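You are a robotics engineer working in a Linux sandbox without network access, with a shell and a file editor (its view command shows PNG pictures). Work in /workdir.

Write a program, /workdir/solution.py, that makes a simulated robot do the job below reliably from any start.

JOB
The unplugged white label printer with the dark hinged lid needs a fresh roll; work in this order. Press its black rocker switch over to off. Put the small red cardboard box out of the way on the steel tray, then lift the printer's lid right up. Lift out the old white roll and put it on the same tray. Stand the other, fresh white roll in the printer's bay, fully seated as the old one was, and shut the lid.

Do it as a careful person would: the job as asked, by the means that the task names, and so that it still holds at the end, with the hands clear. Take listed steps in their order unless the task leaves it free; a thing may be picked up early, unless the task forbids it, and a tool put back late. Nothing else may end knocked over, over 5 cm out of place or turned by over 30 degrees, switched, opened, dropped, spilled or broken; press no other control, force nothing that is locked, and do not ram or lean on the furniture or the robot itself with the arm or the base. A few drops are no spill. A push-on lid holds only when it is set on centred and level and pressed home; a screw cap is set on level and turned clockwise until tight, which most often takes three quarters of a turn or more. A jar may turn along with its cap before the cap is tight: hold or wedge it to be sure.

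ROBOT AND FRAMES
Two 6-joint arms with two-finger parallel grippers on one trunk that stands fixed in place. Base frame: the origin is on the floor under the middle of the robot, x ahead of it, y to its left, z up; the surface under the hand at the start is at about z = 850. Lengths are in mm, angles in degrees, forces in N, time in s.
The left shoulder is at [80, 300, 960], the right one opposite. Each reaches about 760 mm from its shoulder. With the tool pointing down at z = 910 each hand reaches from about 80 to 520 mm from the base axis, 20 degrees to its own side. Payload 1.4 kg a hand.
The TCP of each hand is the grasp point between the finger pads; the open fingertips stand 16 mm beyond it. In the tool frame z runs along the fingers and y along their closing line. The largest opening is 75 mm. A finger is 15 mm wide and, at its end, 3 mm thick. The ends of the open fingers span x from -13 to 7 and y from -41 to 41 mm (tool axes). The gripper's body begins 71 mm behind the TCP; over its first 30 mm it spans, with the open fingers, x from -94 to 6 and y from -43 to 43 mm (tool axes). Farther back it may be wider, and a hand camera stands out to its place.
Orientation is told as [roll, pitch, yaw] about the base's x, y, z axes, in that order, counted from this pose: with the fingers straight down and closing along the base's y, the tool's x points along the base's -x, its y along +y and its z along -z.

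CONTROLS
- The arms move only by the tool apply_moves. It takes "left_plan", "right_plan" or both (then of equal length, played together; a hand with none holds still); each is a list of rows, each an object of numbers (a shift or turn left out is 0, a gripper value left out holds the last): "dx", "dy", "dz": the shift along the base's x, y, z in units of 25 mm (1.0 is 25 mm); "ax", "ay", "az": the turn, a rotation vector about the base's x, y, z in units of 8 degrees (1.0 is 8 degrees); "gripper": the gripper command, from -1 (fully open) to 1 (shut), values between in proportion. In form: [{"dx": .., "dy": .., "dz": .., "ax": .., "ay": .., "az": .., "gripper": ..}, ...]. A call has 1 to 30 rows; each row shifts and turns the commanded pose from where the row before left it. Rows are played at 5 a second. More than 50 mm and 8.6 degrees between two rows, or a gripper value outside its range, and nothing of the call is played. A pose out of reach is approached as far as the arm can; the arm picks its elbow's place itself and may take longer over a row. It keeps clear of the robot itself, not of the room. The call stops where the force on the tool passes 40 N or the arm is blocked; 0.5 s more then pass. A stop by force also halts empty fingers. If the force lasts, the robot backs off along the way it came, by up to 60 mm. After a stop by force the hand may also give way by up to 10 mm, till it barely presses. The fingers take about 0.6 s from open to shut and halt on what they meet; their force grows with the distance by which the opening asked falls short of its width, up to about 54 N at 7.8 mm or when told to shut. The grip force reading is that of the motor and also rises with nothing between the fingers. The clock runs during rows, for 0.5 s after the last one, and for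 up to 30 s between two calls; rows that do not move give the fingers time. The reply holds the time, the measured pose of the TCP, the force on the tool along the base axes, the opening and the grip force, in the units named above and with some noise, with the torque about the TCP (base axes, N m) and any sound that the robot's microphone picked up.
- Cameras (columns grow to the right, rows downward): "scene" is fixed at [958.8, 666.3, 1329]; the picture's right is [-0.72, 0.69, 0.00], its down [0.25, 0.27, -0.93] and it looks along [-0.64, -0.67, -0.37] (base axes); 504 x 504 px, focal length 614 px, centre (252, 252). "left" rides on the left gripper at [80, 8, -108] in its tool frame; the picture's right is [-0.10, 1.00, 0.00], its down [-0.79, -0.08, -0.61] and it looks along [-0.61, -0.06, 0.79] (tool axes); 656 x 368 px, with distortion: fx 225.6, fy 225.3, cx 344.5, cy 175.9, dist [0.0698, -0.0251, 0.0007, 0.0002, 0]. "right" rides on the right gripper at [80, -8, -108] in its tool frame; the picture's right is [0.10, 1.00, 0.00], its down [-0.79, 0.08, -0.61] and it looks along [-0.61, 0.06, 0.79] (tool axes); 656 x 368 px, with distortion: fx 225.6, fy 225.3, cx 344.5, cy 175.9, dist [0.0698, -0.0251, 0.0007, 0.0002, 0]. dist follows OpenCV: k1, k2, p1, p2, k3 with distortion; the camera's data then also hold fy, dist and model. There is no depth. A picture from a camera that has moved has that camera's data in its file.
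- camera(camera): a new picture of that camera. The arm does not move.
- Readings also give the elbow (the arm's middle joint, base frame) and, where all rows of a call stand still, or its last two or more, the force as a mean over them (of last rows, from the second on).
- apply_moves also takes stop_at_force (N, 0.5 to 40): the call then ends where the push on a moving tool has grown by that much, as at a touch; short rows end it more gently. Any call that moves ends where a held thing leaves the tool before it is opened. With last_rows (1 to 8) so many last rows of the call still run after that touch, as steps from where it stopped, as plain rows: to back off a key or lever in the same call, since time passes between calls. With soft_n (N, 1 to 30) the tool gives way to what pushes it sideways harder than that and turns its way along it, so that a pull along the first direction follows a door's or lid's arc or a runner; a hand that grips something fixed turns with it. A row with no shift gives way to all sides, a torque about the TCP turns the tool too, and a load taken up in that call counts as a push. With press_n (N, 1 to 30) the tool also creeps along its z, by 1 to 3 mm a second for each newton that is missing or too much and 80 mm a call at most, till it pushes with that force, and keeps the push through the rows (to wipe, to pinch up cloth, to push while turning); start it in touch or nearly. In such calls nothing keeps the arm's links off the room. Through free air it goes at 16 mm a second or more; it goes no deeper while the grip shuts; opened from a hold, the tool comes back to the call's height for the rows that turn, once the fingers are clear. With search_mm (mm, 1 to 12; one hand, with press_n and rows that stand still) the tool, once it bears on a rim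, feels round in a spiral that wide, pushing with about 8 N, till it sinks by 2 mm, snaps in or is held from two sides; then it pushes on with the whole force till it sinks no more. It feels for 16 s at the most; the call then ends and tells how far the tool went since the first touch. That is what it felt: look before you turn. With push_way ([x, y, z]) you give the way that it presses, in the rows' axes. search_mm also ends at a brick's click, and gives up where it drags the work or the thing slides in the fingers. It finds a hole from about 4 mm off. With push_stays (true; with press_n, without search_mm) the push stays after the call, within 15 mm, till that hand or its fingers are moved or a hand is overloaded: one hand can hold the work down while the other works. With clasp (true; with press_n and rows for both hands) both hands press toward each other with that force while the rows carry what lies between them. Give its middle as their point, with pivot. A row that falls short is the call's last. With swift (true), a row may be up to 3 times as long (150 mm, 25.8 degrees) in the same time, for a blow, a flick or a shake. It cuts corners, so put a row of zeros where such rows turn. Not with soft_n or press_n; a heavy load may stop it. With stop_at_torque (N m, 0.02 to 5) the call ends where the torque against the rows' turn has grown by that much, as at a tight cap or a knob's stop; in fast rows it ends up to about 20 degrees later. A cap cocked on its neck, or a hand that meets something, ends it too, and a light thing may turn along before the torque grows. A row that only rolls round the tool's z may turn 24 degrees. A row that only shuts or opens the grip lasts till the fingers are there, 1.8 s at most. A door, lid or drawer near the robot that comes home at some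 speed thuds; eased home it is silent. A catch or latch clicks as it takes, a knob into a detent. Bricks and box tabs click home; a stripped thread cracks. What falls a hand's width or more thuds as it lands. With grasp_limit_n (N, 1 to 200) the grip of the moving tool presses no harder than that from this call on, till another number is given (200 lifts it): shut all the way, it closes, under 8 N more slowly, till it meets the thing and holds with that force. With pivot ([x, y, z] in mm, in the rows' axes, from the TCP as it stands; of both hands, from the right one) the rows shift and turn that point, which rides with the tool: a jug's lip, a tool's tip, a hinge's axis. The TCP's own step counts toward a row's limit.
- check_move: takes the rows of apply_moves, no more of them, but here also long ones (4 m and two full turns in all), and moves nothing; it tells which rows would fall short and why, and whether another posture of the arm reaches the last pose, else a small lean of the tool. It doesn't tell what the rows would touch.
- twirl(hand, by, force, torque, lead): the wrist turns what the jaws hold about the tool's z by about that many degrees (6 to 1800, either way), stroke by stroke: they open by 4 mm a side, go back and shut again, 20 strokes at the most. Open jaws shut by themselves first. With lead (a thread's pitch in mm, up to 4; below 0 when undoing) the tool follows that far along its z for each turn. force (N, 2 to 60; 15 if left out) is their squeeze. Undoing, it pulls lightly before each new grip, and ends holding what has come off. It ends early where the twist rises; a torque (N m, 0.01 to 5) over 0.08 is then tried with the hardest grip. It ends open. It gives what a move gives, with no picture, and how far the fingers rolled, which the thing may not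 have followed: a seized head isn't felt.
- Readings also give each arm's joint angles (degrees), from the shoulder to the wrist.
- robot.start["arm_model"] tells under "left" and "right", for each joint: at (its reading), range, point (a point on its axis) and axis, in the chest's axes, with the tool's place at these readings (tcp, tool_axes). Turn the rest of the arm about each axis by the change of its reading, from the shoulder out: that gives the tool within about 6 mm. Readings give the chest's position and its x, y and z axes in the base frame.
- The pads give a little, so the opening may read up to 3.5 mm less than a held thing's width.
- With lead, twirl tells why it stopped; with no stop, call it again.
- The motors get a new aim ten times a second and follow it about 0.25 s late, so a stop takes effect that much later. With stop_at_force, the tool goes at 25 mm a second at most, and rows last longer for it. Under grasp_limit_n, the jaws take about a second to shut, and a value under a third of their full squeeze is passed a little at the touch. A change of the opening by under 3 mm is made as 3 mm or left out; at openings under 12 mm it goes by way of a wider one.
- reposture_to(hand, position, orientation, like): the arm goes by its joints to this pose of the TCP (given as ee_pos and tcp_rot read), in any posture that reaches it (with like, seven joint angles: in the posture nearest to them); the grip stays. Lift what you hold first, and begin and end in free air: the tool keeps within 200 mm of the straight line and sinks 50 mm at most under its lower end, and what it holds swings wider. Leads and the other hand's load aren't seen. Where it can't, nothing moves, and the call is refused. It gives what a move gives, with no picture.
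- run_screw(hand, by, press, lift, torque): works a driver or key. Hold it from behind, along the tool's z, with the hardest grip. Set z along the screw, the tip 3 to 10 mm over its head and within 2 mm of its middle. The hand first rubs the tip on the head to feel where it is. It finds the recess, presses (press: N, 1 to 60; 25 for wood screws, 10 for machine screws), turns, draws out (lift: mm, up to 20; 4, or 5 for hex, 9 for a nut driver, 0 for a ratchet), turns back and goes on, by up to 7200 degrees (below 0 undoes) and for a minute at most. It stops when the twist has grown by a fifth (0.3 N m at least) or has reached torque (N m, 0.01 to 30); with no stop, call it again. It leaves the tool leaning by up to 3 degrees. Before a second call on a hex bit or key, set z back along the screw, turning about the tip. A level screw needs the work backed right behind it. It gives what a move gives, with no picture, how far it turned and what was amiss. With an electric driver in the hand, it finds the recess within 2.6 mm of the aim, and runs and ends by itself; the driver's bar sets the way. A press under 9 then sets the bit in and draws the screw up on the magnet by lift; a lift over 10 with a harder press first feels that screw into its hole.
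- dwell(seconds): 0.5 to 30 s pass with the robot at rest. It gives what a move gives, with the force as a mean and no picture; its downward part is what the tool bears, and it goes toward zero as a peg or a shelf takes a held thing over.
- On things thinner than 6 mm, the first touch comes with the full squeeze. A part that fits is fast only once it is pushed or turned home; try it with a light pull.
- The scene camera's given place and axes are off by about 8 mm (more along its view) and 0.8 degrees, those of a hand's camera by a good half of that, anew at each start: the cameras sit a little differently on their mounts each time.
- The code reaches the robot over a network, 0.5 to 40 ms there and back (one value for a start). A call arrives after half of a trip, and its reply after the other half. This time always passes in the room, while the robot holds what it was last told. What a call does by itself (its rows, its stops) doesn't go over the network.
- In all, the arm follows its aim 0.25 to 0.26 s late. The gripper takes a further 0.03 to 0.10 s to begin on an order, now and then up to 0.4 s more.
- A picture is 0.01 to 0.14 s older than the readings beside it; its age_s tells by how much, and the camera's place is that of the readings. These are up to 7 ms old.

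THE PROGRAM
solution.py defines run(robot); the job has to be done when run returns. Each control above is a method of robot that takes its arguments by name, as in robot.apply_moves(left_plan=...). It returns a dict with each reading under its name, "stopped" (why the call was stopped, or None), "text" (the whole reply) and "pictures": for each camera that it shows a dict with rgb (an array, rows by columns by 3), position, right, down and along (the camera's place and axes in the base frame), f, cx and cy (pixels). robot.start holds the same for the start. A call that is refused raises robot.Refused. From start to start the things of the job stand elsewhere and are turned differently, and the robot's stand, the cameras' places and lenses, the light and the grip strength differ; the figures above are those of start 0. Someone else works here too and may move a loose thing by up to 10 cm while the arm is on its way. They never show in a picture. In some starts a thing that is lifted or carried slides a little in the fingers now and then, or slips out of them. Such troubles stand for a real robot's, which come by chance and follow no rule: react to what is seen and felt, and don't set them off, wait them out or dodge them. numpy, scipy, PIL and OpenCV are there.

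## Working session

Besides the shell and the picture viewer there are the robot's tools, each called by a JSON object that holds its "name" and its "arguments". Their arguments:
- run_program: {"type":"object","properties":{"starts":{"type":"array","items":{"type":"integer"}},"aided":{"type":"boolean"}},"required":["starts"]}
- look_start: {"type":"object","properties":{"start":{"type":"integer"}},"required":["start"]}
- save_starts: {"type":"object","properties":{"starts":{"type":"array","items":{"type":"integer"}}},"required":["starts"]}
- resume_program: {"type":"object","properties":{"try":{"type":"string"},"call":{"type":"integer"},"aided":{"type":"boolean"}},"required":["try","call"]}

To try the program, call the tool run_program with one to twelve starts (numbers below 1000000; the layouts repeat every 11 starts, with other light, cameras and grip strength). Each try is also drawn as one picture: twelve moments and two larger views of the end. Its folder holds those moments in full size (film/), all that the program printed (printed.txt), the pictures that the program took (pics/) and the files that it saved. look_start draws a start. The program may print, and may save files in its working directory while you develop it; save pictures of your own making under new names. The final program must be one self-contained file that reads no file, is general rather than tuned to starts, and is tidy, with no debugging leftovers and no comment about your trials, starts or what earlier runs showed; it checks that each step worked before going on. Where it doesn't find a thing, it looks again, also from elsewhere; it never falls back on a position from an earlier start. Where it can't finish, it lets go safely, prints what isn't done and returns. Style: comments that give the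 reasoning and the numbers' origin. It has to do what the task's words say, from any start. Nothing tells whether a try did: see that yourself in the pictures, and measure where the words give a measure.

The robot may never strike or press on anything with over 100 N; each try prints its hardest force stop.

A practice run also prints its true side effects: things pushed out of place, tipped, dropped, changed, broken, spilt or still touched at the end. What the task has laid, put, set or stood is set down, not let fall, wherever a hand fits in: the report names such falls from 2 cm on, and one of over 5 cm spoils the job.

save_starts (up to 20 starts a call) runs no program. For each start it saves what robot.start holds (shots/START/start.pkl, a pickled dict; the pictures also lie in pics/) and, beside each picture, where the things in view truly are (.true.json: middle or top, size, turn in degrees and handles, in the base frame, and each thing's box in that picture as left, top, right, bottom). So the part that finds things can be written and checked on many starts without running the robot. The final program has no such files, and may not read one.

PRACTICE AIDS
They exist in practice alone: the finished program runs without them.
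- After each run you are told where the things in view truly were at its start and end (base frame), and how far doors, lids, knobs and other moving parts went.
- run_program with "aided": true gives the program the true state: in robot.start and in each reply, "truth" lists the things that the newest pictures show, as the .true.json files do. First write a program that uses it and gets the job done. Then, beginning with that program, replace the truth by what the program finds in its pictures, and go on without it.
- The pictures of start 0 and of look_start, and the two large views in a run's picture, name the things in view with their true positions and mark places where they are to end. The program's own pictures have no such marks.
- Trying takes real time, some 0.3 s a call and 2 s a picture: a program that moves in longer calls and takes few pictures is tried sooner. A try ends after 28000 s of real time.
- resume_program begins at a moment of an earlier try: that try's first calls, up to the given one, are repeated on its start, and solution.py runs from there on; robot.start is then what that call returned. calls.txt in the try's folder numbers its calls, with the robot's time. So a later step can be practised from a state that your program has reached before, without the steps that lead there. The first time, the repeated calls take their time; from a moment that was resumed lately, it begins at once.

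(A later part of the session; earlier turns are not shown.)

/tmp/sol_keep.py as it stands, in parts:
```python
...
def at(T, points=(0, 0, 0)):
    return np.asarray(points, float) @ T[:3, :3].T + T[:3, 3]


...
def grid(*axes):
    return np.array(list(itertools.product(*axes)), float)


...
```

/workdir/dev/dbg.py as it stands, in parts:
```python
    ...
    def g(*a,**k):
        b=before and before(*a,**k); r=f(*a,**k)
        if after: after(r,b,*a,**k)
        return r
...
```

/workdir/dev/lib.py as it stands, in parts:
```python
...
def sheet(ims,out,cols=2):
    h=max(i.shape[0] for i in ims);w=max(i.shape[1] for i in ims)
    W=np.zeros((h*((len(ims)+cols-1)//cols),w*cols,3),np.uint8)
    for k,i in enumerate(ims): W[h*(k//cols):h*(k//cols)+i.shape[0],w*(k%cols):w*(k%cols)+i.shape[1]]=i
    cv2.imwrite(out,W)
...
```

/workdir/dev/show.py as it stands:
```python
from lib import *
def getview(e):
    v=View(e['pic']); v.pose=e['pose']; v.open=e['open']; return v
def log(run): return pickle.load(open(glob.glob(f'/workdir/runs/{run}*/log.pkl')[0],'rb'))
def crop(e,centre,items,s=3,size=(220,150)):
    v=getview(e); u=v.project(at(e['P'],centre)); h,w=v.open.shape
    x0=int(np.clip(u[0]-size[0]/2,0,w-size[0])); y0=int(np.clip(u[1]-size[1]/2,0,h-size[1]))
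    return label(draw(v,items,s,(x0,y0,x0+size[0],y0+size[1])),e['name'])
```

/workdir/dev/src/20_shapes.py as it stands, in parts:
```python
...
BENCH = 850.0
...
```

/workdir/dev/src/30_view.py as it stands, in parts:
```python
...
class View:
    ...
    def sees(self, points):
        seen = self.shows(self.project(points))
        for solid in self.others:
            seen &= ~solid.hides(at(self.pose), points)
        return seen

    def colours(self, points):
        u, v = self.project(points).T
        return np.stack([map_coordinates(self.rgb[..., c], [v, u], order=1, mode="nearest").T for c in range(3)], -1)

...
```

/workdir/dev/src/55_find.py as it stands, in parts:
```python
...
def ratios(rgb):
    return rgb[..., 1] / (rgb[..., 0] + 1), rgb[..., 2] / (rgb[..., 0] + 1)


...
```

{"name": "run_program", "arguments": {"starts": [22,23,25,27,28,29,31,41,59,67,100,777]}}

```text
start 22: the program ran to its end; ended at 289 s after 156 calls; force stops 0; side effects: none; picture: runs/015_start22/film.png
truly, at the start (base frame, mm): label printer power switch middle [562.0, -127.0, 888.0], turned to 7.0 degrees (shut -7.0, open 7.0); spare parts box middle [513.0, 5.0, 984.0], turned 111.0 degrees; steel tray middle [501.0, 279.0, 862.0], turned -175.0 degrees; label printer lid middle [520.0, 13.0, 959.0], turned to -0.0 degrees (shut 0.0, open 100.0); label roll middle [514.0, 12.0, 932.0], turned 157.0 degrees; label roll middle [515.0, -196.0, 873.0], turned -174.0 degrees; label roll bay top [520.0, 15.0, 909.0], turned 0.0 degrees; label printer print key middle [528.0, -133.0, 882.0], slid to -0.0 (shut 0.0, open 3.0); label printer middle [520.0, -40.0, 890.0], turned 0.0 degrees; label printer cord middle [544.0, 108.0, 890.0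]; green-capped vial middle [706.0, -328.0, 869.0], turned -99.0 degrees; green-capped vial middle [706.0, -244.0, 869.0], turned -105.0 degrees; yellow-capped vial middle [706.0, -356.0, 869.0], turned -86.0 degrees; red vial rack middle [720.0, -300.0, 858.0], turned -90.0 degrees; label drawer middle [674.0, -240.0, 721.0], slid to 0.0 (shut 0.0, open 458.0); crimp-top vial middle [706.0, -128.0, 869.0], turned -90.0 degrees
truly, at the end (base frame, mm): label printer power switch middle [562.0, -127.0, 888.0], turned to -7.0 degrees (shut -7.0, open 7.0); spare parts box middle [492.0, 358.0, 861.0], turned -174.0 degrees; steel tray middle [501.0, 279.0, 862.0], turned -175.0 degrees; label printer lid middle [520.0, 13.0, 959.0], turned to -0.0 degrees (shut 0.0, open 100.0); label roll middle [498.0, 243.0, 875.0], turned 141.0 degrees; label roll bay top [520.0, 15.0, 909.0], turned 0.0 degrees; label printer print key middle [528.0, -133.0, 882.0], slid to -0.0 (shut 0.0, open 3.0); label printer cord middle [544.0, 108.0, 890.0]; label printer middle [520.0, -40.0, 890.0], turned 0.0 degrees; label printer plug middle [620.0, 110.0, 872.0], turned -89.0 degrees; green-capped vial middle [706.0, -300.0, 869.0], turned -94.0 degrees; green-capped vial middle [706.0, -272.0, 869.0], turned -81.0 degrees; green-capped vial middle [706.0, -328.0, 869.0], turned -99.0 degrees; green-capped vial middle [706.0, -244.0, 869.0], turned -105.0 degrees; yellow-capped vial middle [706.0, -356.0, 869.0], turned -86.0 degrees; tablet middle [698.0, 366.0, 857.0], turned -46.0 degrees
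truly, parts that move: label printer power switch turns from -7 (shut) to 7 (open) degrees: 7 at the start, -7 to 7 on the way, -7 at the end; label printer lid turns from 0 (shut) to 100 (open) degrees: -0 at the start, -0 to 100 on the way, -0 at the end; label printer print key slides from 0 (shut) to 3 (open) mm: -0 at the start, -0 to -0 on the way, -0 at the end; label drawer slides from 0 (shut) to 458 (open) mm: 0 at the start, 0 to 0 on the way, 0 at the end; vial drawer slides from 0 (shut) to 458 (open) mm: 0 at the start, 0 to 0 on the way, 0 at the end; analytical balance tare button slides from 0 (shut) to 2 (open) mm: -0 at the start, -0 to -0 on the way, -0 at the end
Done: the printer is off and shut, with the fresh roll in it.

start 23: the program ran to its end; ended at 322 s after 166 calls; force stops 0; side effects: none; picture: runs/015_start23/film.png
truly, at the start (base frame, mm): label printer power switch middle [512.0, -177.0, 888.0], turned to 7.0 degrees (shut -7.0, open 7.0); spare parts box middle [469.0, -27.0, 984.0], turned 59.0 degrees; steel tray middle [476.0, 253.0, 862.0], turned -15.0 degrees; label printer lid middle [470.0, -37.0, 959.0], turned to -0.0 degrees (shut 0.0, open 100.0); label roll middle [470.0, -35.0, 932.0], turned 0.0 degrees; label roll middle [582.0, -305.0, 873.0], turned -97.0 degrees; label roll bay top [470.0, -35.0, 909.0], turned 0.0 degrees; label printer print key middle [478.0, -183.0, 882.0], slid to -0.0 (shut 0.0, open 3.0); label printer middle [470.0, -90.0, 890.0], turned 0.0 degrees; green-capped vial middle [656.0, -294.0, 869.0], turned -105.0 degrees; green-capped vial middle [656.0, -322.0, 869.0], turned -81.0 degrees; green-capped vial middle [656.0, -350.0, 869.0], turned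 -94.0 degrees; red vial rack middle [670.0, -350.0, 858.0], turned -90.0 degrees; label drawer middle [624.0, -290.0, 721.0], slid to 0.0 (shut 0.0, open 458.0); crimp-top vial middle [656.0, -178.0, 869.0], turned -90.0 degrees; yellow-capped vial middle [684.0, -294.0, 869.0], turned -92.0 degrees
truly, at the end (base frame, mm): label printer power switch middle [512.0, -177.0, 888.0], turned to -7.0 degrees (shut -7.0, open 7.0); spare parts box middle [457.0, 186.0, 861.0], turned 46.0 degrees; steel tray middle [476.0, 253.0, 862.0], turned -15.0 degrees; label printer lid middle [470.0, -37.0, 959.0], turned to -0.0 degrees (shut 0.0, open 100.0); label roll middle [478.0, 296.0, 875.0], turned -20.0 degrees; label roll bay top [470.0, -35.0, 909.0], turned 0.0 degrees; label printer print key middle [478.0, -183.0, 882.0], slid to -0.0 (shut 0.0, open 3.0); label printer middle [470.0, -90.0, 890.0], turned 0.0 degrees; label printer cord middle [494.0, 58.0, 890.0]; green-capped vial middle [656.0, -294.0, 869.0], turned -105.0 degrees; green-capped vial middle [656.0, -322.0, 869.0], turned -81.0 degrees; green-capped vial middle [656.0, -350.0, 869.0], turned -94.0 degrees; tablet middle [648.0, 316.0, 857.0], turned -46.0 degrees; tablet middle [648.0, 342.0, 857.0], turned 53.0 degrees; green-capped vial middle [656.0, -378.0, 869.0], turned -99.0 degrees; tablet dish middle [655.0, 330.0, 857.0], turned -90.0 degrees
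truly, parts that move: label printer power switch turns from -7 (shut) to 7 (open) degrees: 7 at the start, -7 to 7 on the way, -7 at the end; label printer lid turns from 0 (shut) to 100 (open) degrees: -0 at the start, -0 to 100 on the way, -0 at the end; label printer print key slides from 0 (shut) to 3 (open) mm: -0 at the start, -0 to -0 on the way, -0 at the end; label drawer slides from 0 (shut) to 458 (open) mm: 0 at the start, 0 to 0 on the way, 0 at the end; vial drawer slides from 0 (shut) to 458 (open) mm: 0 at the start, 0 to 0 on the way, 0 at the end
Done: the printer is off and shut, with the fresh roll in it.

start 25: the program ran to its end; ended at 301 s after 166 calls; force stops 0; side effects: none; picture: runs/015_start25/film.png
truly, at the start (base frame, mm): label printer power switch middle [562.0, -177.0, 888.0], turned to 7.0 degrees (shut -7.0, open 7.0); spare parts box middle [530.0, -28.0, 984.0], turned -41.0 degrees; steel tray middle [509.0, 250.0, 862.0], turned 153.0 degrees; label printer lid middle [520.0, -37.0, 959.0], turned to -0.0 degrees (shut 0.0, open 100.0); label roll middle [557.0, -283.0, 873.0], turned -164.0 degrees; label roll bay top [520.0, -35.0, 909.0], turned 0.0 degrees; label printer print key middle [528.0, -183.0, 882.0], slid to -0.0 (shut 0.0, open 3.0); label printer middle [520.0, -90.0, 890.0], turned 0.0 degrees; label printer cord middle [544.0, 59.0, 888.0]; tablet middle [698.0, 316.0, 857.0], turned -46.0 degrees; tablet middle [698.0, 342.0, 857.0], turned 53.0 degrees; tablet dish middle [705.0, 330.0, 857.0], turned -90.0 degrees; tablet middle [712.0, 329.0, 857.0], turned 36.0 degrees; label drawer middle [674.0, -290.0, 721.0], slid to 0.0 (shut 0.0, open 458.0); vial drawer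 middle [674.0, 270.0, 721.0], slid to 0.0 (shut 0.0, open 458.0); label printer plug middle [620.0, 60.0, 872.0], turned -89.0 degrees
truly, at the end (base frame, mm): label printer power switch middle [562.0, -177.0, 888.0], turned to -7.0 degrees (shut -7.0, open 7.0); spare parts box middle [458.0, 227.0, 861.0], turned -7.0 degrees; steel tray middle [509.0, 250.0, 862.0], turned 153.0 degrees; label printer lid middle [520.0, -37.0, 959.0], turned to -0.0 degrees (shut 0.0, open 100.0); label roll middle [508.0, 332.0, 875.0], turned -7.0 degrees; label printer print key middle [528.0, -183.0, 882.0], slid to -0.0 (shut 0.0, open 3.0); label printer middle [520.0, -90.0, 890.0], turned 0.0 degrees; label printer cord middle [544.0, 59.0, 888.0]; tablet middle [698.0, 316.0, 857.0], turned -46.0 degrees; tablet middle [698.0, 342.0, 857.0], turned 53.0 degrees; green-capped vial middle [706.0, -294.0, 869.0], turned -105.0 degrees; label printer plug middle [620.0, 60.0, 872.0], turned -89.0 degrees; green-capped vial middle [706.0, -322.0, 869.0], turned -81.0 degrees; green-capped vial middle [706.0, -350.0, 869.0], turned -94.0 degrees; tablet dish middle [705.0, 330.0, 857.0], turned -90.0 degrees; green-capped vial middle [706.0, -378.0, 869.0], turned -99.0 degrees
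truly, parts that move: label printer power switch turns from -7 (shut) to 7 (open) degrees: 7 at the start, -7 to 7 on the way, -7 at the end; label printer lid turns from 0 (shut) to 100 (open) degrees: -0 at the start, -0 to 100 on the way, -0 at the end; label printer print key slides from 0 (shut) to 3 (open) mm: -0 at the start, -0 to -0 on the way, -0 at the end; label drawer slides from 0 (shut) to 458 (open) mm: 0 at the start, 0 to 0 on the way, 0 at the end; vial drawer slides from 0 (shut) to 458 (open) mm: 0 at the start, 0 to 0 on the way, 0 at the end
Done: the printer is off and shut, with the fresh roll in it.

start 27: the program ran to its end; ended at 291 s after 157 calls; force stops 0; side effects: none; picture: runs/015_start27/film.png
truly, at the start (base frame, mm): label printer power switch middle [562.0, -227.0, 888.0], turned to 7.0 degrees (shut -7.0, open 7.0); spare parts box middle [520.0, -73.0, 984.0], turned 33.0 degrees; steel tray middle [502.0, 179.0, 862.0], turned 95.0 degrees; label printer lid middle [520.0, -87.0, 959.0], turned to -0.0 degrees (shut 0.0, open 100.0); label roll middle [567.0, -328.0, 873.0], turned -156.0 degrees; label roll bay top [520.0, -85.0, 909.0], turned 0.0 degrees; label printer print key middle [528.0, -233.0, 882.0], slid to -0.0 (shut 0.0, open 3.0); label printer middle [520.0, -140.0, 890.0], turned 0.0 degrees; green-capped vial middle [706.0, -344.0, 869.0], turned -105.0 degrees; crimp-top vial middle [706.0, -228.0, 869.0], turned -90.0 degrees; label drawer middle [674.0, -340.0, 721.0], slid to 0.0 (shut 0.0, open 458.0); crimp-top vial middle [706.0, -200.0, 869.0], turned -90.0 degrees; crimp-top vial middle [706.0, -172.0, 869.0], turned -90.0 degrees; red vial rack middle [720.0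, -400.0, 858.0], turned -90.0 degrees; black vial rack middle [720.0, -200.0, 858.0], turned -90.0 degrees; yellow-capped vial middle [706.0, -456.0, 869.0], turned -86.0 degrees
truly, at the end (base frame, mm): label printer power switch middle [562.0, -227.0, 888.0], turned to -7.0 degrees (shut -7.0, open 7.0); spare parts box middle [437.0, 138.0, 861.0], turned 46.0 degrees; steel tray middle [502.0, 179.0, 862.0], turned 95.0 degrees; label printer lid middle [520.0, -87.0, 959.0], turned to -0.0 degrees (shut 0.0, open 100.0); label roll middle [574.0, 219.0, 875.0], turned -6.0 degrees; label roll bay top [520.0, -85.0, 909.0], turned 0.0 degrees; label printer print key middle [528.0, -233.0, 882.0], slid to -0.0 (shut 0.0, open 3.0); label printer middle [520.0, -140.0, 890.0], turned 0.0 degrees; label printer cord middle [544.0, 8.0, 890.0]; tablet middle [698.0, 292.0, 857.0], turned 53.0 degrees; tablet middle [698.0, 266.0, 857.0], turned -46.0 degrees; green-capped vial middle [706.0, -344.0, 869.0], turned -105.0 degrees; crimp-top vial middle [706.0, -228.0, 869.0], turned -90.0 degrees; green-capped vial middle [706.0, -372.0, 869.0], turned -81.0 degrees; tablet dish middle [705.0, 280.0, 857.0], turned -90.0 degrees; tablet middle [712.0, 279.0, 857.0], turned 36.0 degrees
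truly, parts that move: label printer power switch turns from -7 (shut) to 7 (open) degrees: 7 at the start, -7 to 7 on the way, -7 at the end; label printer lid turns from 0 (shut) to 100 (open) degrees: -0 at the start, -0 to 100 on the way, -0 at the end; label printer print key slides from 0 (shut) to 3 (open) mm: -0 at the start, -0 to -0 on the way, -0 at the end; label drawer slides from 0 (shut) to 458 (open) mm: 0 at the start, 0 to 0 on the way, 0 at the end; vial drawer slides from 0 (shut) to 458 (open) mm: 0 at the start, 0 to 0 on the way, 0 at the end; filter drawer slides from 0 (shut) to 458 (open) mm: 0 at the start, 0 to 0 on the way, 0 at the end; analytical balance tare button slides from 0 (shut) to 2 (open) mm: -0 at the start, -0 to -0 on the way, -0 at the end
Done: the printer is off and shut, with the fresh roll in it.

start 28: the program ran to its end; ended at 326 s after 173 calls; force stops 0; side effects: none; picture: runs/015_start28/film.png
truly, at the start (base frame, mm): label printer power switch middle [612.0, -177.0, 888.0], turned to 7.0 degrees (shut -7.0, open 7.0); spare parts box middle [582.0, -20.0, 984.0], turned -46.0 degrees; steel tray middle [555.0, 207.0, 862.0], turned -92.0 degrees; label printer lid middle [570.0, -37.0, 959.0], turned to -0.0 degrees (shut 0.0, open 100.0); label roll middle [586.0, -273.0, 873.0], turned 126.0 degrees; label roll bay top [570.0, -35.0, 909.0], turned 0.0 degrees; label printer print key middle [578.0, -183.0, 882.0], slid to -0.0 (shut 0.0, open 3.0); label printer middle [570.0, -90.0, 890.0], turned 0.0 degrees; label printer cord middle [594.0, 58.0, 890.0]; tablet dish middle [755.0, 330.0, 857.0], turned -90.0 degrees; label printer plug middle [670.0, 60.0, 872.0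], turned -89.0 degrees; green-capped vial middle [756.0, -294.0, 869.0], turned -105.0 degrees; green-capped vial middle [756.0, -322.0, 869.0], turned -81.0 degrees; vial drawer middle [724.0, 270.0, 721.0], slid to 0.0 (shut 0.0, open 458.0); label drawer middle [724.0, -290.0, 721.0], slid to 0.0 (shut 0.0, open 458.0); red vial rack middle [770.0, -350.0, 858.0], turned -90.0 degrees
truly, at the end (base frame, mm): label printer power switch middle [612.0, -177.0, 888.0], turned to -7.0 degrees (shut -7.0, open 7.0); spare parts box middle [635.0, 208.0, 861.0], turned -9.0 degrees; steel tray middle [555.0, 207.0, 862.0], turned -92.0 degrees; label printer lid middle [570.0, -37.0, 959.0], turned to -0.0 degrees (shut 0.0, open 100.0); label roll middle [488.0, 173.0, 875.0], turned 20.0 degrees; label roll bay top [570.0, -35.0, 909.0], turned 0.0 degrees; label printer print key middle [578.0, -183.0, 882.0], slid to -0.0 (shut 0.0, open 3.0); label printer middle [570.0, -90.0, 890.0], turned 0.0 degrees; label printer cord middle [594.0, 58.0, 890.0]; label printer plug middle [670.0, 60.0, 872.0], turned -89.0 degrees; green-capped vial middle [756.0, -294.0, 869.0], turned -105.0 degrees; green-capped vial middle [756.0, -322.0, 869.0], turned -81.0 degrees; tablet middle [748.0, 316.0, 857.0], turned -46.0 degrees; tablet middle [748.0, 342.0, 857.0], turned 53.0 degrees; green-capped vial middle [756.0, -350.0, 869.0], turned -94.0 degrees; green-capped vial middle [756.0, -378.0, 869.0], turned -99.0 degrees
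truly, parts that move: label printer power switch turns from -7 (shut) to 7 (open) degrees: 7 at the start, -7 to 7 on the way, -7 at the end; label printer lid turns from 0 (shut) to 100 (open) degrees: -0 at the start, -0 to 100 on the way, -0 at the end; label printer print key slides from 0 (shut) to 3 (open) mm: -0 at the start, -0 to -0 on the way, -0 at the end; vial drawer slides from 0 (shut) to 458 (open) mm: 0 at the start, 0 to 0 on the way, 0 at the end; label drawer slides from 0 (shut) to 458 (open) mm: 0 at the start, 0 to 0 on the way, 0 at the end; analytical balance tare button slides from 0 (shut) to 2 (open) mm: -0 at the start, -0 to -0 on the way, -0 at the end; filter drawer slides from 0 (shut) to 458 (open) mm: 0 at the start, 0 to 0 on the way, 0 at the end
Done: the printer is off and shut, with the fresh roll in it.

start 29: the program ran to its end; ended at 328 s after 169 calls; force stops 0; side effects: none; picture: runs/015_start29/film.png
truly, at the start (base frame, mm): label printer power switch middle [512.0, -127.0, 888.0], turned to 7.0 degrees (shut -7.0, open 7.0); spare parts box middle [485.0, 26.0, 984.0], turned -107.0 degrees; steel tray middle [453.0, 266.0, 862.0], turned 89.0 degrees; label printer lid middle [470.0, 13.0, 959.0], turned to -0.0 degrees (shut 0.0, open 100.0); label roll middle [474.0, 23.0, 932.0], turned 114.0 degrees; label roll middle [538.0, -268.0, 873.0], turned 122.0 degrees; label roll bay top [470.0, 15.0, 909.0], turned 0.0 degrees; label printer print key middle [478.0, -133.0, 882.0], slid to -0.0 (shut 0.0, open 3.0); label printer cord middle [494.0, 108.0, 890.0]; label printer plug middle [570.0, 110.0, 872.0], turned -89.0 degrees; green-capped vial middle [656.0, -300.0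, 869.0], turned -94.0 degrees; green-capped vial middle [656.0, -272.0, 869.0], turned -81.0 degrees; green-capped vial middle [656.0, -328.0, 869.0], turned -99.0 degrees; green-capped vial middle [656.0, -244.0, 869.0], turned -105.0 degrees; yellow-capped vial middle [656.0, -356.0, 869.0], turned -86.0 degrees; tablet dish middle [655.0, 380.0, 857.0], turned -90.0 degrees
truly, at the end (base frame, mm): label printer power switch middle [512.0, -127.0, 888.0], turned to -7.0 degrees (shut -7.0, open 7.0); spare parts box middle [379.0, 236.0, 861.0], turned -100.0 degrees; steel tray middle [453.0, 266.0, 862.0], turned 89.0 degrees; label printer lid middle [470.0, 13.0, 959.0], turned to -0.0 degrees (shut 0.0, open 100.0); label roll middle [522.0, 266.0, 875.0], turned 83.0 degrees; label roll bay top [470.0, 15.0, 909.0], turned 0.0 degrees; label printer print key middle [478.0, -133.0, 882.0], slid to -0.0 (shut 0.0, open 3.0); label printer cord middle [494.0, 108.0, 890.0]; label printer plug middle [570.0, 110.0, 872.0], turned -89.0 degrees; label printer middle [470.0, -40.0, 890.0], turned 0.0 degrees; green-capped vial middle [656.0, -300.0, 869.0], turned -94.0 degrees; green-capped vial middle [656.0, -272.0, 869.0], turned -81.0 degrees; green-capped vial middle [656.0, -328.0, 869.0], turned -99.0 degrees; green-capped vial middle [656.0, -244.0, 869.0], turned -105.0 degrees; yellow-capped vial middle [656.0, -356.0, 869.0], turned -86.0 degrees; red vial rack middle [670.0, -300.0, 858.0], turned -90.0 degrees
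truly, parts that move: label printer power switch turns from -7 (shut) to 7 (open) degrees: 7 at the start, -7 to 7 on the way, -7 at the end; label printer lid turns from 0 (shut) to 100 (open) degrees: -0 at the start, -0 to 100 on the way, -0 at the end; label printer print key slides from 0 (shut) to 3 (open) mm: -0 at the start, -0 to -0 on the way, -0 at the end; vial drawer slides from 0 (shut) to 458 (open) mm: 0 at the start, 0 to 0 on the way, 0 at the end; filter drawer slides from 0 (shut) to 458 (open) mm: 0 at the start, 0 to 0 on the way, 0 at the end; analytical balance tare button slides from 0 (shut) to 2 (open) mm: -0 at the start, -0 to -0 on the way, -0 at the end
Done: the printer is off and shut, with the fresh roll in it.

start 31: the program ran to its end; ended at 319 s after 170 calls; force stops 0; side effects: none; picture: runs/015_start31/film.png
truly, at the start (base frame, mm): label printer power switch middle [562.0, -177.0, 888.0], turned to 7.0 degrees (shut -7.0, open 7.0); spare parts box middle [542.0, -30.0, 984.0], turned -71.0 degrees; steel tray middle [520.0, 230.0, 862.0], turned 0.0 degrees; label printer lid middle [520.0, -37.0, 959.0], turned to -0.0 degrees (shut 0.0, open 100.0); label roll middle [527.0, -40.0, 932.0], turned -90.0 degrees; label roll middle [615.0, -343.0, 873.0], turned 175.0 degrees; label roll bay top [520.0, -35.0, 909.0], turned 0.0 degrees; label printer print key middle [528.0, -183.0, 882.0], slid to -0.0 (shut 0.0, open 3.0); label printer middle [520.0, -90.0, 890.0], turned 0.0 degrees; label printer cord middle [544.0, 59.0, 889.0]; green-capped vial middle [706.0, -294.0, 869.0], turned -105.0 degrees; green-capped vial middle [706.0, -322.0, 869.0], turned -81.0 degrees; tablet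 dish middle [705.0, 330.0, 857.0], turned -90.0 degrees; green-capped vial middle [706.0, -350.0, 869.0], turned -94.0 degrees; green-capped vial middle [706.0, -378.0, 869.0], turned -99.0 degrees; label drawer middle [674.0, -290.0, 721.0], slid to 0.0 (shut 0.0, open 458.0)
truly, at the end (base frame, mm): label printer power switch middle [562.0, -177.0, 888.0], turned to -7.0 degrees (shut -7.0, open 7.0); spare parts box middle [517.0, 309.0, 861.0], turned 0.0 degrees; steel tray middle [520.0, 230.0, 862.0], turned 0.0 degrees; label printer lid middle [520.0, -37.0, 959.0], turned to 0.2 degrees (shut 0.0, open 100.0); label roll middle [488.0, 163.0, 875.0], turned -90.0 degrees; label roll middle [522.0, -34.0, 932.0], turned -140.0 degrees; label roll bay top [520.0, -35.0, 909.0], turned 0.0 degrees; label printer print key middle [528.0, -183.0, 882.0], slid to -0.0 (shut 0.0, open 3.0); label printer middle [520.0, -90.0, 890.0], turned 0.0 degrees; label printer cord middle [544.0, 59.0, 889.0]; green-capped vial middle [706.0, -294.0, 869.0], turned -105.0 degrees; green-capped vial middle [706.0, -322.0, 869.0], turned -81.0 degrees; green-capped vial middle [706.0, -350.0, 869.0], turned -94.0 degrees; label printer plug middle [620.0, 60.0, 872.0], turned -89.0 degrees; tablet dish middle [705.0, 330.0, 857.0], turned -90.0 degrees; green-capped vial middle [706.0, -378.0, 869.0], turned -99.0 degrees
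truly, parts that move: label printer power switch turns from -7 (shut) to 7 (open) degrees: 7 at the start, -7 to 7 on the way, -7 at the end; label printer lid turns from 0 (shut) to 100 (open) degrees: -0 at the start, -0 to 100 on the way, 0.2 at the end; label printer print key slides from 0 (shut) to 3 (open) mm: -0 at the start, -0 to -0 on the way, -0 at the end; label drawer slides from 0 (shut) to 458 (open) mm: 0 at the start, 0 to 0 on the way, 0 at the end; vial drawer slides from 0 (shut) to 458 (open) mm: 0 at the start, 0 to 0 on the way, 0 at the end; filter drawer slides from 0 (shut) to 458 (open) mm: 0 at the start, 0 to 0 on the way, 0 at the end; analytical balance tare button slides from 0 (shut) to 2 (open) mm: -0 at the start, -0 to -0 on the way, -0 at the end
Done: the printer is off and shut, with the fresh roll in it.

start 41: the program ran to its end; ended at 334 s after 174 calls; force stops 0; side effects: none; picture: runs/015_start41/film.png
truly, at the start (base frame, mm): label printer power switch middle [512.0, -127.0, 888.0], turned to 7.0 degrees (shut -7.0, open 7.0); spare parts box middle [454.0, 10.0, 984.0], turned -114.0 degrees; steel tray middle [482.0, 298.0, 862.0], turned -166.0 degrees; label printer lid middle [470.0, 13.0, 959.0], turned to -0.0 degrees (shut 0.0, open 100.0); label roll middle [555.0, -195.0, 873.0], turned -86.0 degrees; label roll bay top [470.0, 15.0, 909.0], turned 0.0 degrees; label printer print key middle [478.0, -133.0, 882.0], slid to -0.0 (shut 0.0, open 3.0); green-capped vial middle [656.0, -244.0, 869.0], turned -105.0 degrees; label printer cord middle [494.0, 108.0, 890.0]; red vial rack middle [670.0, -300.0, 858.0], turned -90.0 degrees; label printer middle [470.0, -40.0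, 890.0], turned 0.0 degrees; label drawer middle [624.0, -240.0, 721.0], slid to 0.0 (shut 0.0, open 458.0); yellow-capped vial middle [684.0, -244.0, 869.0], turned -92.0 degrees; white-capped microtube middle [656.0, -478.0, 873.0], turned -103.0 degrees; crimp-top vial middle [656.0, -128.0, 869.0], turned -90.0 degrees; label printer plug middle [570.0, 110.0, 872.0], turned -89.0 degrees
truly, at the end (base frame, mm): label printer power switch middle [512.0, -127.0, 888.0], turned to -7.0 degrees (shut -7.0, open 7.0); spare parts box middle [438.0, 332.0, 861.0], turned -175.0 degrees; steel tray middle [482.0, 298.0, 862.0], turned -167.0 degrees; label printer lid middle [470.0, 13.0, 959.0], turned to -0.0 degrees (shut 0.0, open 100.0); label roll middle [468.0, 218.0, 875.0], turned -145.0 degrees; label roll bay top [470.0, 15.0, 909.0], turned 0.0 degrees; label printer print key middle [478.0, -133.0, 882.0], slid to -0.0 (shut 0.0, open 3.0); label printer cord middle [494.0, 108.0, 890.0]; label printer plug middle [570.0, 110.0, 872.0], turned -89.0 degrees; label printer middle [470.0, -40.0, 890.0], turned 0.0 degrees; green-capped vial middle [656.0, -300.0, 869.0], turned -94.0 degrees; green-capped vial middle [656.0, -272.0, 869.0], turned -81.0 degrees; green-capped vial middle [656.0, -328.0, 869.0], turned -99.0 degrees; green-capped vial middle [656.0, -244.0, 869.0], turned -105.0 degrees; yellow-capped vial middle [656.0, -356.0, 869.0], turned -86.0 degrees; tablet middle [648.0, 366.0, 857.0], turned -46.0 degrees
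truly, parts that move: label printer power switch turns from -7 (shut) to 7 (open) degrees: 7 at the start, -7 to 7 on the way, -7 at the end; label printer lid turns from 0 (shut) to 100 (open) degrees: -0 at the start, -0 to 100 on the way, -0 at the end; label printer print key slides from 0 (shut) to 3 (open) mm: -0 at the start, -0 to -0 on the way, -0 at the end; label drawer slides from 0 (shut) to 458 (open) mm: 0 at the start, 0 to 0 on the way, 0 at the end; analytical balance tare button slides from 0 (shut) to 2 (open) mm: -0 at the start, -0 to -0 on the way, -0 at the end; vial drawer slides from 0 (shut) to 458 (open) mm: 0 at the start, 0 to 0 on the way, 0 at the end
Done: the printer is off and shut, with the fresh roll in it.

start 59: the program ran to its end; ended at 277 s after 149 calls; force stops 0; side effects: none; picture: runs/015_start59/film.png
truly, at the start (base frame, mm): label printer power switch middle [562.0, -227.0, 888.0], turned to 7.0 degrees (shut -7.0, open 7.0); spare parts box middle [543.0, -100.0, 984.0], turned -106.0 degrees; steel tray middle [520.0, 180.0, 862.0], turned 0.0 degrees; label printer lid middle [520.0, -87.0, 959.0], turned to -0.0 degrees (shut 0.0, open 100.0); label roll middle [577.0, -334.0, 873.0], turned 75.0 degrees; label roll bay top [520.0, -85.0, 909.0], turned 0.0 degrees; label printer print key middle [528.0, -233.0, 882.0], slid to -0.0 (shut 0.0, open 3.0); label printer middle [520.0, -140.0, 890.0], turned 0.0 degrees; green-capped vial middle [706.0, -344.0, 869.0], turned -105.0 degrees; crimp-top vial middle [706.0, -228.0, 869.0], turned -90.0 degrees; label printer cord middle [544.0, 9.0, 889.0]; label drawer middle [674.0, -340.0, 721.0], slid to 0.0 (shut 0.0, open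 458.0); crimp-top vial middle [706.0, -200.0, 869.0], turned -90.0 degrees; vial drawer middle [674.0, 220.0, 721.0], slid to 0.0 (shut 0.0, open 458.0); crimp-top vial middle [706.0, -172.0, 869.0], turned -90.0 degrees; red vial rack middle [720.0, -400.0, 858.0], turned -90.0 degrees
truly, at the end (base frame, mm): label printer power switch middle [562.0, -227.0, 888.0], turned to -7.0 degrees (shut -7.0, open 7.0); spare parts box middle [485.0, 136.0, 861.0], turned -150.0 degrees; steel tray middle [520.0, 180.0, 862.0], turned 0.0 degrees; label printer lid middle [520.0, -87.0, 959.0], turned to -0.0 degrees (shut 0.0, open 100.0); label roll middle [485.0, 220.0, 875.0], turned -159.0 degrees; label roll middle [524.0, -85.0, 932.0], turned 101.0 degrees; label roll bay top [520.0, -85.0, 909.0], turned 0.0 degrees; label printer print key middle [528.0, -233.0, 882.0], slid to -0.0 (shut 0.0, open 3.0); label printer middle [520.0, -140.0, 890.0], turned 0.0 degrees; label printer cord middle [544.0, 9.0, 889.0]; green-capped vial middle [706.0, -344.0, 869.0], turned -105.0 degrees; tablet dish middle [705.0, 280.0, 857.0], turned -90.0 degrees; green-capped vial middle [706.0, -372.0, 869.0], turned -81.0 degrees; crimp-top vial middle [706.0, -228.0, 869.0], turned -90.0 degrees; green-capped vial middle [706.0, -400.0, 869.0], turned -94.0 degrees; crimp-top vial middle [706.0, -200.0, 869.0], turned -90.0 degrees
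truly, parts that move: label printer power switch turns from -7 (shut) to 7 (open) degrees: 7 at the start, -7 to 7 on the way, -7 at the end; label printer lid turns from 0 (shut) to 100 (open) degrees: -0 at the start, -0 to 100 on the way, -0 at the end; label printer print key slides from 0 (shut) to 3 (open) mm: -0 at the start, -0 to -0 on the way, -0 at the end; label drawer slides from 0 (shut) to 458 (open) mm: 0 at the start, 0 to 0 on the way, 0 at the end; vial drawer slides from 0 (shut) to 458 (open) mm: 0 at the start, 0 to 0 on the way, 0 at the end; filter drawer slides from 0 (shut) to 458 (open) mm: 0 at the start, 0 to 0 on the way, 0 at the end; analytical balance tare button slides from 0 (shut) to 2 (open) mm: -0 at the start, -0 to -0 on the way, -0 at the end
Done: the printer is off and shut, with the fresh roll in it.

start 67: the program ran to its end; ended at 309 s after 161 calls; force stops 0; side effects: none; picture: runs/015_start67/film.png
truly, at the start (base frame, mm): label printer power switch middle [512.0, -177.0, 888.0], turned to 7.0 degrees (shut -7.0, open 7.0); spare parts box middle [469.0, -27.0, 984.0], turned 59.0 degrees; steel tray middle [476.0, 253.0, 862.0], turned -15.0 degrees; label printer lid middle [470.0, -37.0, 959.0], turned to -0.0 degrees (shut 0.0, open 100.0); label roll middle [582.0, -305.0, 873.0], turned -97.0 degrees; label roll bay top [470.0, -35.0, 909.0], turned 0.0 degrees; label printer print key middle [478.0, -183.0, 882.0], slid to -0.0 (shut 0.0, open 3.0); label printer middle [470.0, -90.0, 890.0], turned 0.0 degrees; green-capped vial middle [656.0, -294.0, 869.0], turned -105.0 degrees; green-capped vial middle [656.0, -322.0, 869.0], turned -81.0 degrees; green-capped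 vial middle [656.0, -350.0, 869.0], turned -94.0 degrees; red vial rack middle [670.0, -350.0, 858.0], turned -90.0 degrees; label drawer middle [624.0, -290.0, 721.0], slid to 0.0 (shut 0.0, open 458.0); crimp-top vial middle [656.0, -178.0, 869.0], turned -90.0 degrees; yellow-capped vial middle [684.0, -294.0, 869.0], turned -92.0 degrees; yellow-capped vial middle [684.0, -322.0, 869.0], turned -100.0 degrees
truly, at the end (base frame, mm): label printer power switch middle [512.0, -177.0, 888.0], turned to -7.0 degrees (shut -7.0, open 7.0); spare parts box middle [425.0, 193.0, 861.0], turned 55.0 degrees; steel tray middle [476.0, 253.0, 862.0], turned -15.0 degrees; label printer lid middle [470.0, -37.0, 959.0], turned to -0.0 degrees (shut 0.0, open 100.0); label roll middle [456.0, 332.0, 875.0], turned -10.0 degrees; label roll bay top [470.0, -35.0, 909.0], turned 0.0 degrees; label printer print key middle [478.0, -183.0, 882.0], slid to -0.0 (shut 0.0, open 3.0); label printer middle [470.0, -90.0, 890.0], turned 0.0 degrees; label printer cord middle [494.0, 58.0, 890.0]; tablet middle [648.0, 342.0, 857.0], turned 53.0 degrees; green-capped vial middle [656.0, -294.0, 869.0], turned -105.0 degrees; green-capped vial middle [656.0, -322.0, 869.0], turned -81.0 degrees; green-capped vial middle [656.0, -350.0, 869.0], turned -94.0 degrees; tablet dish middle [655.0, 330.0, 857.0], turned -90.0 degrees; green-capped vial middle [656.0, -378.0, 869.0], turned -99.0 degrees; label printer plug middle [570.0, 60.0, 872.0], turned -89.0 degrees
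truly, parts that move: label printer power switch turns from -7 (shut) to 7 (open) degrees: 7 at the start, -7 to 7 on the way, -7 at the end; label printer lid turns from 0 (shut) to 100 (open) degrees: -0 at the start, -0 to 100 on the way, -0 at the end; label printer print key slides from 0 (shut) to 3 (open) mm: -0 at the start, -0 to -0 on the way, -0 at the end; label drawer slides from 0 (shut) to 458 (open) mm: 0 at the start, 0 to 0 on the way, 0 at the end; vial drawer slides from 0 (shut) to 458 (open) mm: 0 at the start, 0 to 0 on the way, 0 at the end; filter drawer slides from 0 (shut) to 458 (open) mm: 0 at the start, 0 to 0 on the way, 0 at the end; analytical balance tare button slides from 0 (shut) to 2 (open) mm: -0 at the start, -0 to -0 on the way, -0 at the end
Done: the printer is off and shut, with the fresh roll in it.

start 100: the program ran to its end; ended at 325 s after 149 calls; force stops 0; side effects: none; picture: runs/015_start100/film.png
truly, at the start (base frame, mm): label printer power switch middle [512.0, -177.0, 888.0], turned to 7.0 degrees (shut -7.0, open 7.0); spare parts box middle [469.0, -27.0, 984.0], turned 59.0 degrees; steel tray middle [476.0, 253.0, 862.0], turned -15.0 degrees; label printer lid middle [470.0, -37.0, 959.0], turned to -0.0 degrees (shut 0.0, open 100.0); label roll middle [470.0, -35.0, 932.0], turned 0.0 degrees; label roll middle [582.0, -305.0, 873.0], turned -97.0 degrees; label roll bay top [470.0, -35.0, 909.0], turned 0.0 degrees; label printer print key middle [478.0, -183.0, 882.0], slid to -0.0 (shut 0.0, open 3.0); label printer middle [470.0, -90.0, 890.0], turned 0.0 degrees; green-capped vial middle [656.0, -294.0, 869.0], turned -105.0 degrees; green-capped vial middle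 [656.0, -322.0, 869.0], turned -81.0 degrees; green-capped vial middle [656.0, -350.0, 869.0], turned -94.0 degrees; green-capped vial middle [656.0, -378.0, 869.0], turned -99.0 degrees; red vial rack middle [670.0, -350.0, 858.0], turned -90.0 degrees; label drawer middle [624.0, -290.0, 721.0], slid to 0.0 (shut 0.0, open 458.0); yellow-capped vial middle [656.0, -406.0, 869.0], turned -86.0 degrees
truly, at the end (base frame, mm): label printer power switch middle [512.0, -177.0, 888.0], turned to -7.0 degrees (shut -7.0, open 7.0); spare parts box middle [458.0, 189.0, 861.0], turned 46.0 degrees; steel tray middle [476.0, 253.0, 862.0], turned -15.0 degrees; label printer lid middle [470.0, 48.0, 976.0], turned to 100.0 degrees (shut 0.0, open 100.0); label roll middle [481.0, -42.0, 936.0], turned -90.0 degrees; label roll middle [582.0, -305.0, 873.0], turned -97.0 degrees; label roll bay top [470.0, -35.0, 909.0], turned 0.0 degrees; label printer print key middle [478.0, -183.0, 882.0], slid to -0.0 (shut 0.0, open 3.0); label printer middle [470.0, -90.0, 890.0], turned 0.0 degrees; label printer cord middle [494.0, 58.0, 890.0]; green-capped vial middle [656.0, -294.0, 869.0], turned -105.0 degrees; green-capped vial middle [656.0, -322.0, 869.0], turned -81.0 degrees; green-capped vial middle [656.0, -350.0, 869.0], turned -94.0 degrees; tablet middle [648.0, 342.0, 857.0], turned 53.0 degrees; green-capped vial middle [656.0, -378.0, 869.0], turned -99.0 degrees; tablet dish middle [655.0, 330.0, 857.0], turned -90.0 degrees
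truly, parts that move: label printer power switch turns from -7 (shut) to 7 (open) degrees: 7 at the start, -7 to 7 on the way, -7 at the end; label printer lid turns from 0 (shut) to 100 (open) degrees: -0 at the start, -0 to 100 on the way, 100 at the end; label printer print key slides from 0 (shut) to 3 (open) mm: -0 at the start, -0 to -0 on the way, -0 at the end; label drawer slides from 0 (shut) to 458 (open) mm: 0 at the start, 0 to 0 on the way, 0 at the end; vial drawer slides from 0 (shut) to 458 (open) mm: 0 at the start, 0 to 0 on the way, 0 at the end; filter drawer slides from 0 (shut) to 458 (open) mm: 0 at the start, 0 to 0 on the way, 0 at the end; analytical balance tare button slides from 0 (shut) to 2 (open) mm: -0 at the start, -0 to -0 on the way, -0 at the end
Stopped: the old roll is not to be seen. Not done: put the old roll on the tray; stand the fresh roll in the bay; shut the lid; clear the hands.

start 777: the program ran to its end; ended at 315 s after 167 calls; force stops 0; side effects: none; picture: runs/015_start777/film.png
truly, at the start (base frame, mm): label printer power switch middle [512.0, -127.0, 888.0], turned to 7.0 degrees (shut -7.0, open 7.0); spare parts box middle [485.0, 26.0, 984.0], turned -107.0 degrees; steel tray middle [453.0, 266.0, 862.0], turned 89.0 degrees; label printer lid middle [470.0, 13.0, 959.0], turned to -0.0 degrees (shut 0.0, open 100.0); label roll middle [474.0, 23.0, 932.0], turned 114.0 degrees; label roll middle [538.0, -268.0, 873.0], turned 122.0 degrees; label roll bay top [470.0, 15.0, 909.0], turned 0.0 degrees; label printer print key middle [478.0, -133.0, 882.0], slid to -0.0 (shut 0.0, open 3.0); label printer cord middle [494.0, 108.0, 890.0]; label printer plug middle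 [570.0, 110.0, 872.0], turned -89.0 degrees; tablet middle [648.0, 366.0, 857.0], turned -46.0 degrees; green-capped vial middle [656.0, -272.0, 869.0], turned -81.0 degrees; green-capped vial middle [656.0, -244.0, 869.0], turned -105.0 degrees; tablet middle [648.0, 392.0, 857.0], turned 53.0 degrees; tablet dish middle [655.0, 380.0, 857.0], turned -90.0 degrees; red vial rack middle [670.0, -300.0, 858.0], turned -90.0 degrees
truly, at the end (base frame, mm): label printer power switch middle [512.0, -127.0, 888.0], turned to -7.0 degrees (shut -7.0, open 7.0); spare parts box middle [409.0, 236.0, 861.0], turned -120.0 degrees; steel tray middle [453.0, 266.0, 862.0], turned 89.0 degrees; label printer lid middle [470.0, 13.0, 959.0], turned to -0.0 degrees (shut 0.0, open 100.0); label roll middle [529.0, 299.0, 875.0], turned 86.0 degrees; label roll bay top [470.0, 15.0, 909.0], turned 0.0 degrees; label printer print key middle [478.0, -133.0, 882.0], slid to -0.0 (shut 0.0, open 3.0); label printer cord middle [494.0, 108.0, 890.0]; label printer plug middle [570.0, 110.0, 872.0], turned -89.0 degrees; label printer middle [470.0, -40.0, 890.0], turned 0.0 degrees; green-capped vial middle [656.0, -300.0, 869.0], turned -94.0 degrees; green-capped vial middle [656.0, -328.0, 869.0], turned -99.0 degrees; green-capped vial middle [656.0, -272.0, 869.0], turned -81.0 degrees; tablet middle [648.0, 366.0, 857.0], turned -46.0 degrees; yellow-capped vial middle [656.0, -356.0, 869.0], turned -86.0 degrees; green-capped vial middle [656.0, -244.0, 869.0], turned -105.0 degrees
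truly, parts that move: label printer power switch turns from -7 (shut) to 7 (open) degrees: 7 at the start, -7 to 7 on the way, -7 at the end; label printer lid turns from 0 (shut) to 100 (open) degrees: -0 at the start, -0 to 100 on the way, -0 at the end; label printer print key slides from 0 (shut) to 3 (open) mm: -0 at the start, -0 to -0 on the way, -0 at the end; vial drawer slides from 0 (shut) to 458 (open) mm: 0 at the start, 0 to 0 on the way, 0 at the end
Done: the printer is off and shut, with the fresh roll in it.
```

```bash
cd /workdir && sed -n '/plan old/,$p' runs/015_start100/trace.txt | cut -c1-200 | head -24; for s in 22 23 25 27 28 29 31 41 59 67 777; do echo "--- $s $(grep -E 'lower' runs/015_start$s/trace.txt | awk '{print $4}' | tr '\n' ' ')"; grep -E "reply|False" runs/015_start$s/trace.txt | grep -v "heard: click\|heard: thud" | cut -c1-130;  grep -E "  load" runs/015_start$s/trace.txt | tr -d '[]' | awk '{if($3<0.55||sqrt($5*$5+$6*$6+$7*$7)>3.5||sqrt($8*$8+$9*$9+$10*$10)>4) print}'; done
```

```text
[82] plan old roll left [469.5 -36.7 952.8] h8 t46 r0 None
[83] travel right [ 265.1 -505.1 1030. ] h-45 t15 r0 err [ 0.7 -0.9 -2.8] t 168.6
[84] travel left [354.7 -53.4 992.8] h8 t42 r0 err [-2.   1.3  3. ] t 173.0
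[85] look 20 left approach A [-0.5 -2.   1.5] P [476.2 -90.4  -0.1] red box [466.5 191.1 852.1] 45 old roll [473.1 -35.2 910.8]
[86] travel left [429.7 -41.6 990.3] h8 t46 r0 err [ 3.1  1.6 -0.7] t 175.6
[87] look 21 left approach A [-0.4  0.1  0.3] P [476.4 -90.4  -0.1] red box [468.3 193.7 851.1] 46 old roll [474.5 -35.  910.9] fresh roll [ 584.6 -305.3  851.5]
[89] look 22 left approach A [0.1 0.3 0.2] P [476.6 -90.5  -0.2] fresh roll [ 584.6 -305.3  851.5]
[96] settle left [ 0.2  0.2 -1.9] -> [ 0.9 -1.6  0.7] 96
[96] == approach True
[98] grip left 0 53.1 [-0.2  0.3 -0.6]
[99] settle left [ 0.   2.  -1.9] -> [ 0.   2.  -1.9] 99
[99] == pick True
[100]   reply left stopped in row 6 (left hand): the held thing left the tool; the commanded pose is now the measured one ['stopped in row 6 (left hand): the held thing left the tool; the commanded po
[100] travel left [450.9 308.6 925. ] h-0 t46 r-1 err [ -73.4 -351.9  111.6] t 197.6
[101] grip left 70.19299157619096 70.1 [-0.   0.1 -0. ]
[101] == put False
[102] travel left [ 350.  300. 1030.] h0 t15 r0 err [0.1 0.6 2.3] t 206.0
[103] travel right [ 350. -300. 1030.] h0 t15 r0 err [ 0.8  1.5 -3.8] t 209.0
[104] look 23 right lookouts A [-0.  -0.3 -0.4] P [476.6 -90.5  -0.2] fresh roll [ 584.6 -305.3  851.5]
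[105] look 24 scene lookouts A  P [476.4 -90.4  -0.2] fresh roll [ 584.6 -305.3  851.5]
[106] look 25 left lookouts A [1.6 0.8 2.2] P [476.5 -90.6  -0.2] red box [467.2 187.7 851.5] 45
[107] travel right [ 265.1 -505.1 1030. ] h-45 t15 r0 err [-1.4  1.1  5.7] t 214.3
[108] travel left [ 430.  190. 1060.] h0 t25 r0 err [ 0.5 -2.7 -0.7] t 216.4
[109] look 26 left lookouts A [-0.3 -0.5  0.1] P [476.4 -90.6  -0.1] red box [466.4 188.5 851.5] 45
--- 22 -3.0 1.4 2.1 
92   load 0.68 53  1.7 -0.4 -1.7  0.9  4.4 -0. 
--- 23 4.7 -0.1 1.5 
[81] == approach False
[81] == pick False
[118] == approach False
[118] == pick False
--- 25 -0.2 0.5 3.0 
--- 27 4.1 1.4 1.3 
--- 28 -0.4 2.9 2.7 
53   load 0.88 53  -0.8  -0.  -14.4  1.7  8.8 -0.2
104   load 0.58 47 2.  3.5 1.   1.1 -0.7 -0. 
--- 29 4.0 1.8 9.1 2.7 
86   load 0.74 59 0.9 0.  1.2 -0.  -4.5  0. 
138   load 0.88 69 -0.6 -0.9 -6.6 -0.8  0.4  0. 
--- 31 1.1 4.8 3.0 
--- 41 2.7 -0.4 0.0 2.8 
--- 59 6.6 5.3 1.1 
--- 67 3.9 -1.2 1.9 
--- 777 3.0 1.7 3.1 
```

```bash
cd /workdir && grep -B3 "approach False" runs/015_start23/trace.txt | cut -c1-190; cd dev; cat > /tmp/z.py <<'EOF'
import sys; sys.path.insert(0,'/workdir/dev')
from show import *
L=log('015_start100')
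sheet([crop(L[i],(0,55,80),[],2,(170,120)) for i in range(23,31)],'/tmp/v.png',4)
# front edge of the bench, per layout
for run in ('015_start22','015_start23','015_start28','015_start27','015_start29'):
    e=log(run)[0]; v=getview(e); xs=np.arange(200,460,4); out=[]
    for y in (-400,-300,-200):
        p=grid(xs,(y,),(BENCH,)); g=(ratios(v.colours(p))[0]>0.92)&v.sees(p); out.append(xs[g][0] if g.any() else None)
    print(run,at(e['P'])[:2],out)
EOF
python /tmp/z.py
```

```text
[79] travel right [ 265.1 -505.1 1030. ] h-45 t15 r0 err [-2.2 -2.8 -0.4] t 160.8
[80] travel left [ 416.5  -43.4 1010.1] h18 t54 r0 err [-1.3  0.4  1.9] t 165.5
[81] look 20 left approach A [ 0.2 -0.8  1.6] P [476.3 -91.2  -0.2] old roll [479.2 -34.4 909.6] fresh roll [ 584.5 -306.7  852. ]
[81] == approach False
--
[116] look 26 right approach A [-0.2  0.2 -0.7] P [476.4 -91.3  -0.2] fresh roll [ 590.7 -309.6  850.9]
[117] travel right [ 556.6 -309.6  938.4] h-0 t34 r0 err [-0.5  0.9  0. ] t 232.1
[118] look 27 right approach A [0.2 0.  0.1] P [476.4 -91.3  -0.2] fresh roll [ 577.4 -257.2  852.4]
[118] == approach False
015_start22 [511.5 -30.8] [np.int64(392), np.int64(388), np.int64(384)]
015_start23 [461.7 -79.9] [np.int64(352), np.int64(348), np.int64(340)]
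015_start28 [564.1 -79.9] [np.int64(440), np.int64(436), np.int64(432)]
015_start27 [ 520.4 -134.2] [np.int64(392), np.int64(392), np.int64(388)]
015_start29 [476.  -34.3] [np.int64(348), np.int64(348), np.int64(348)]
```

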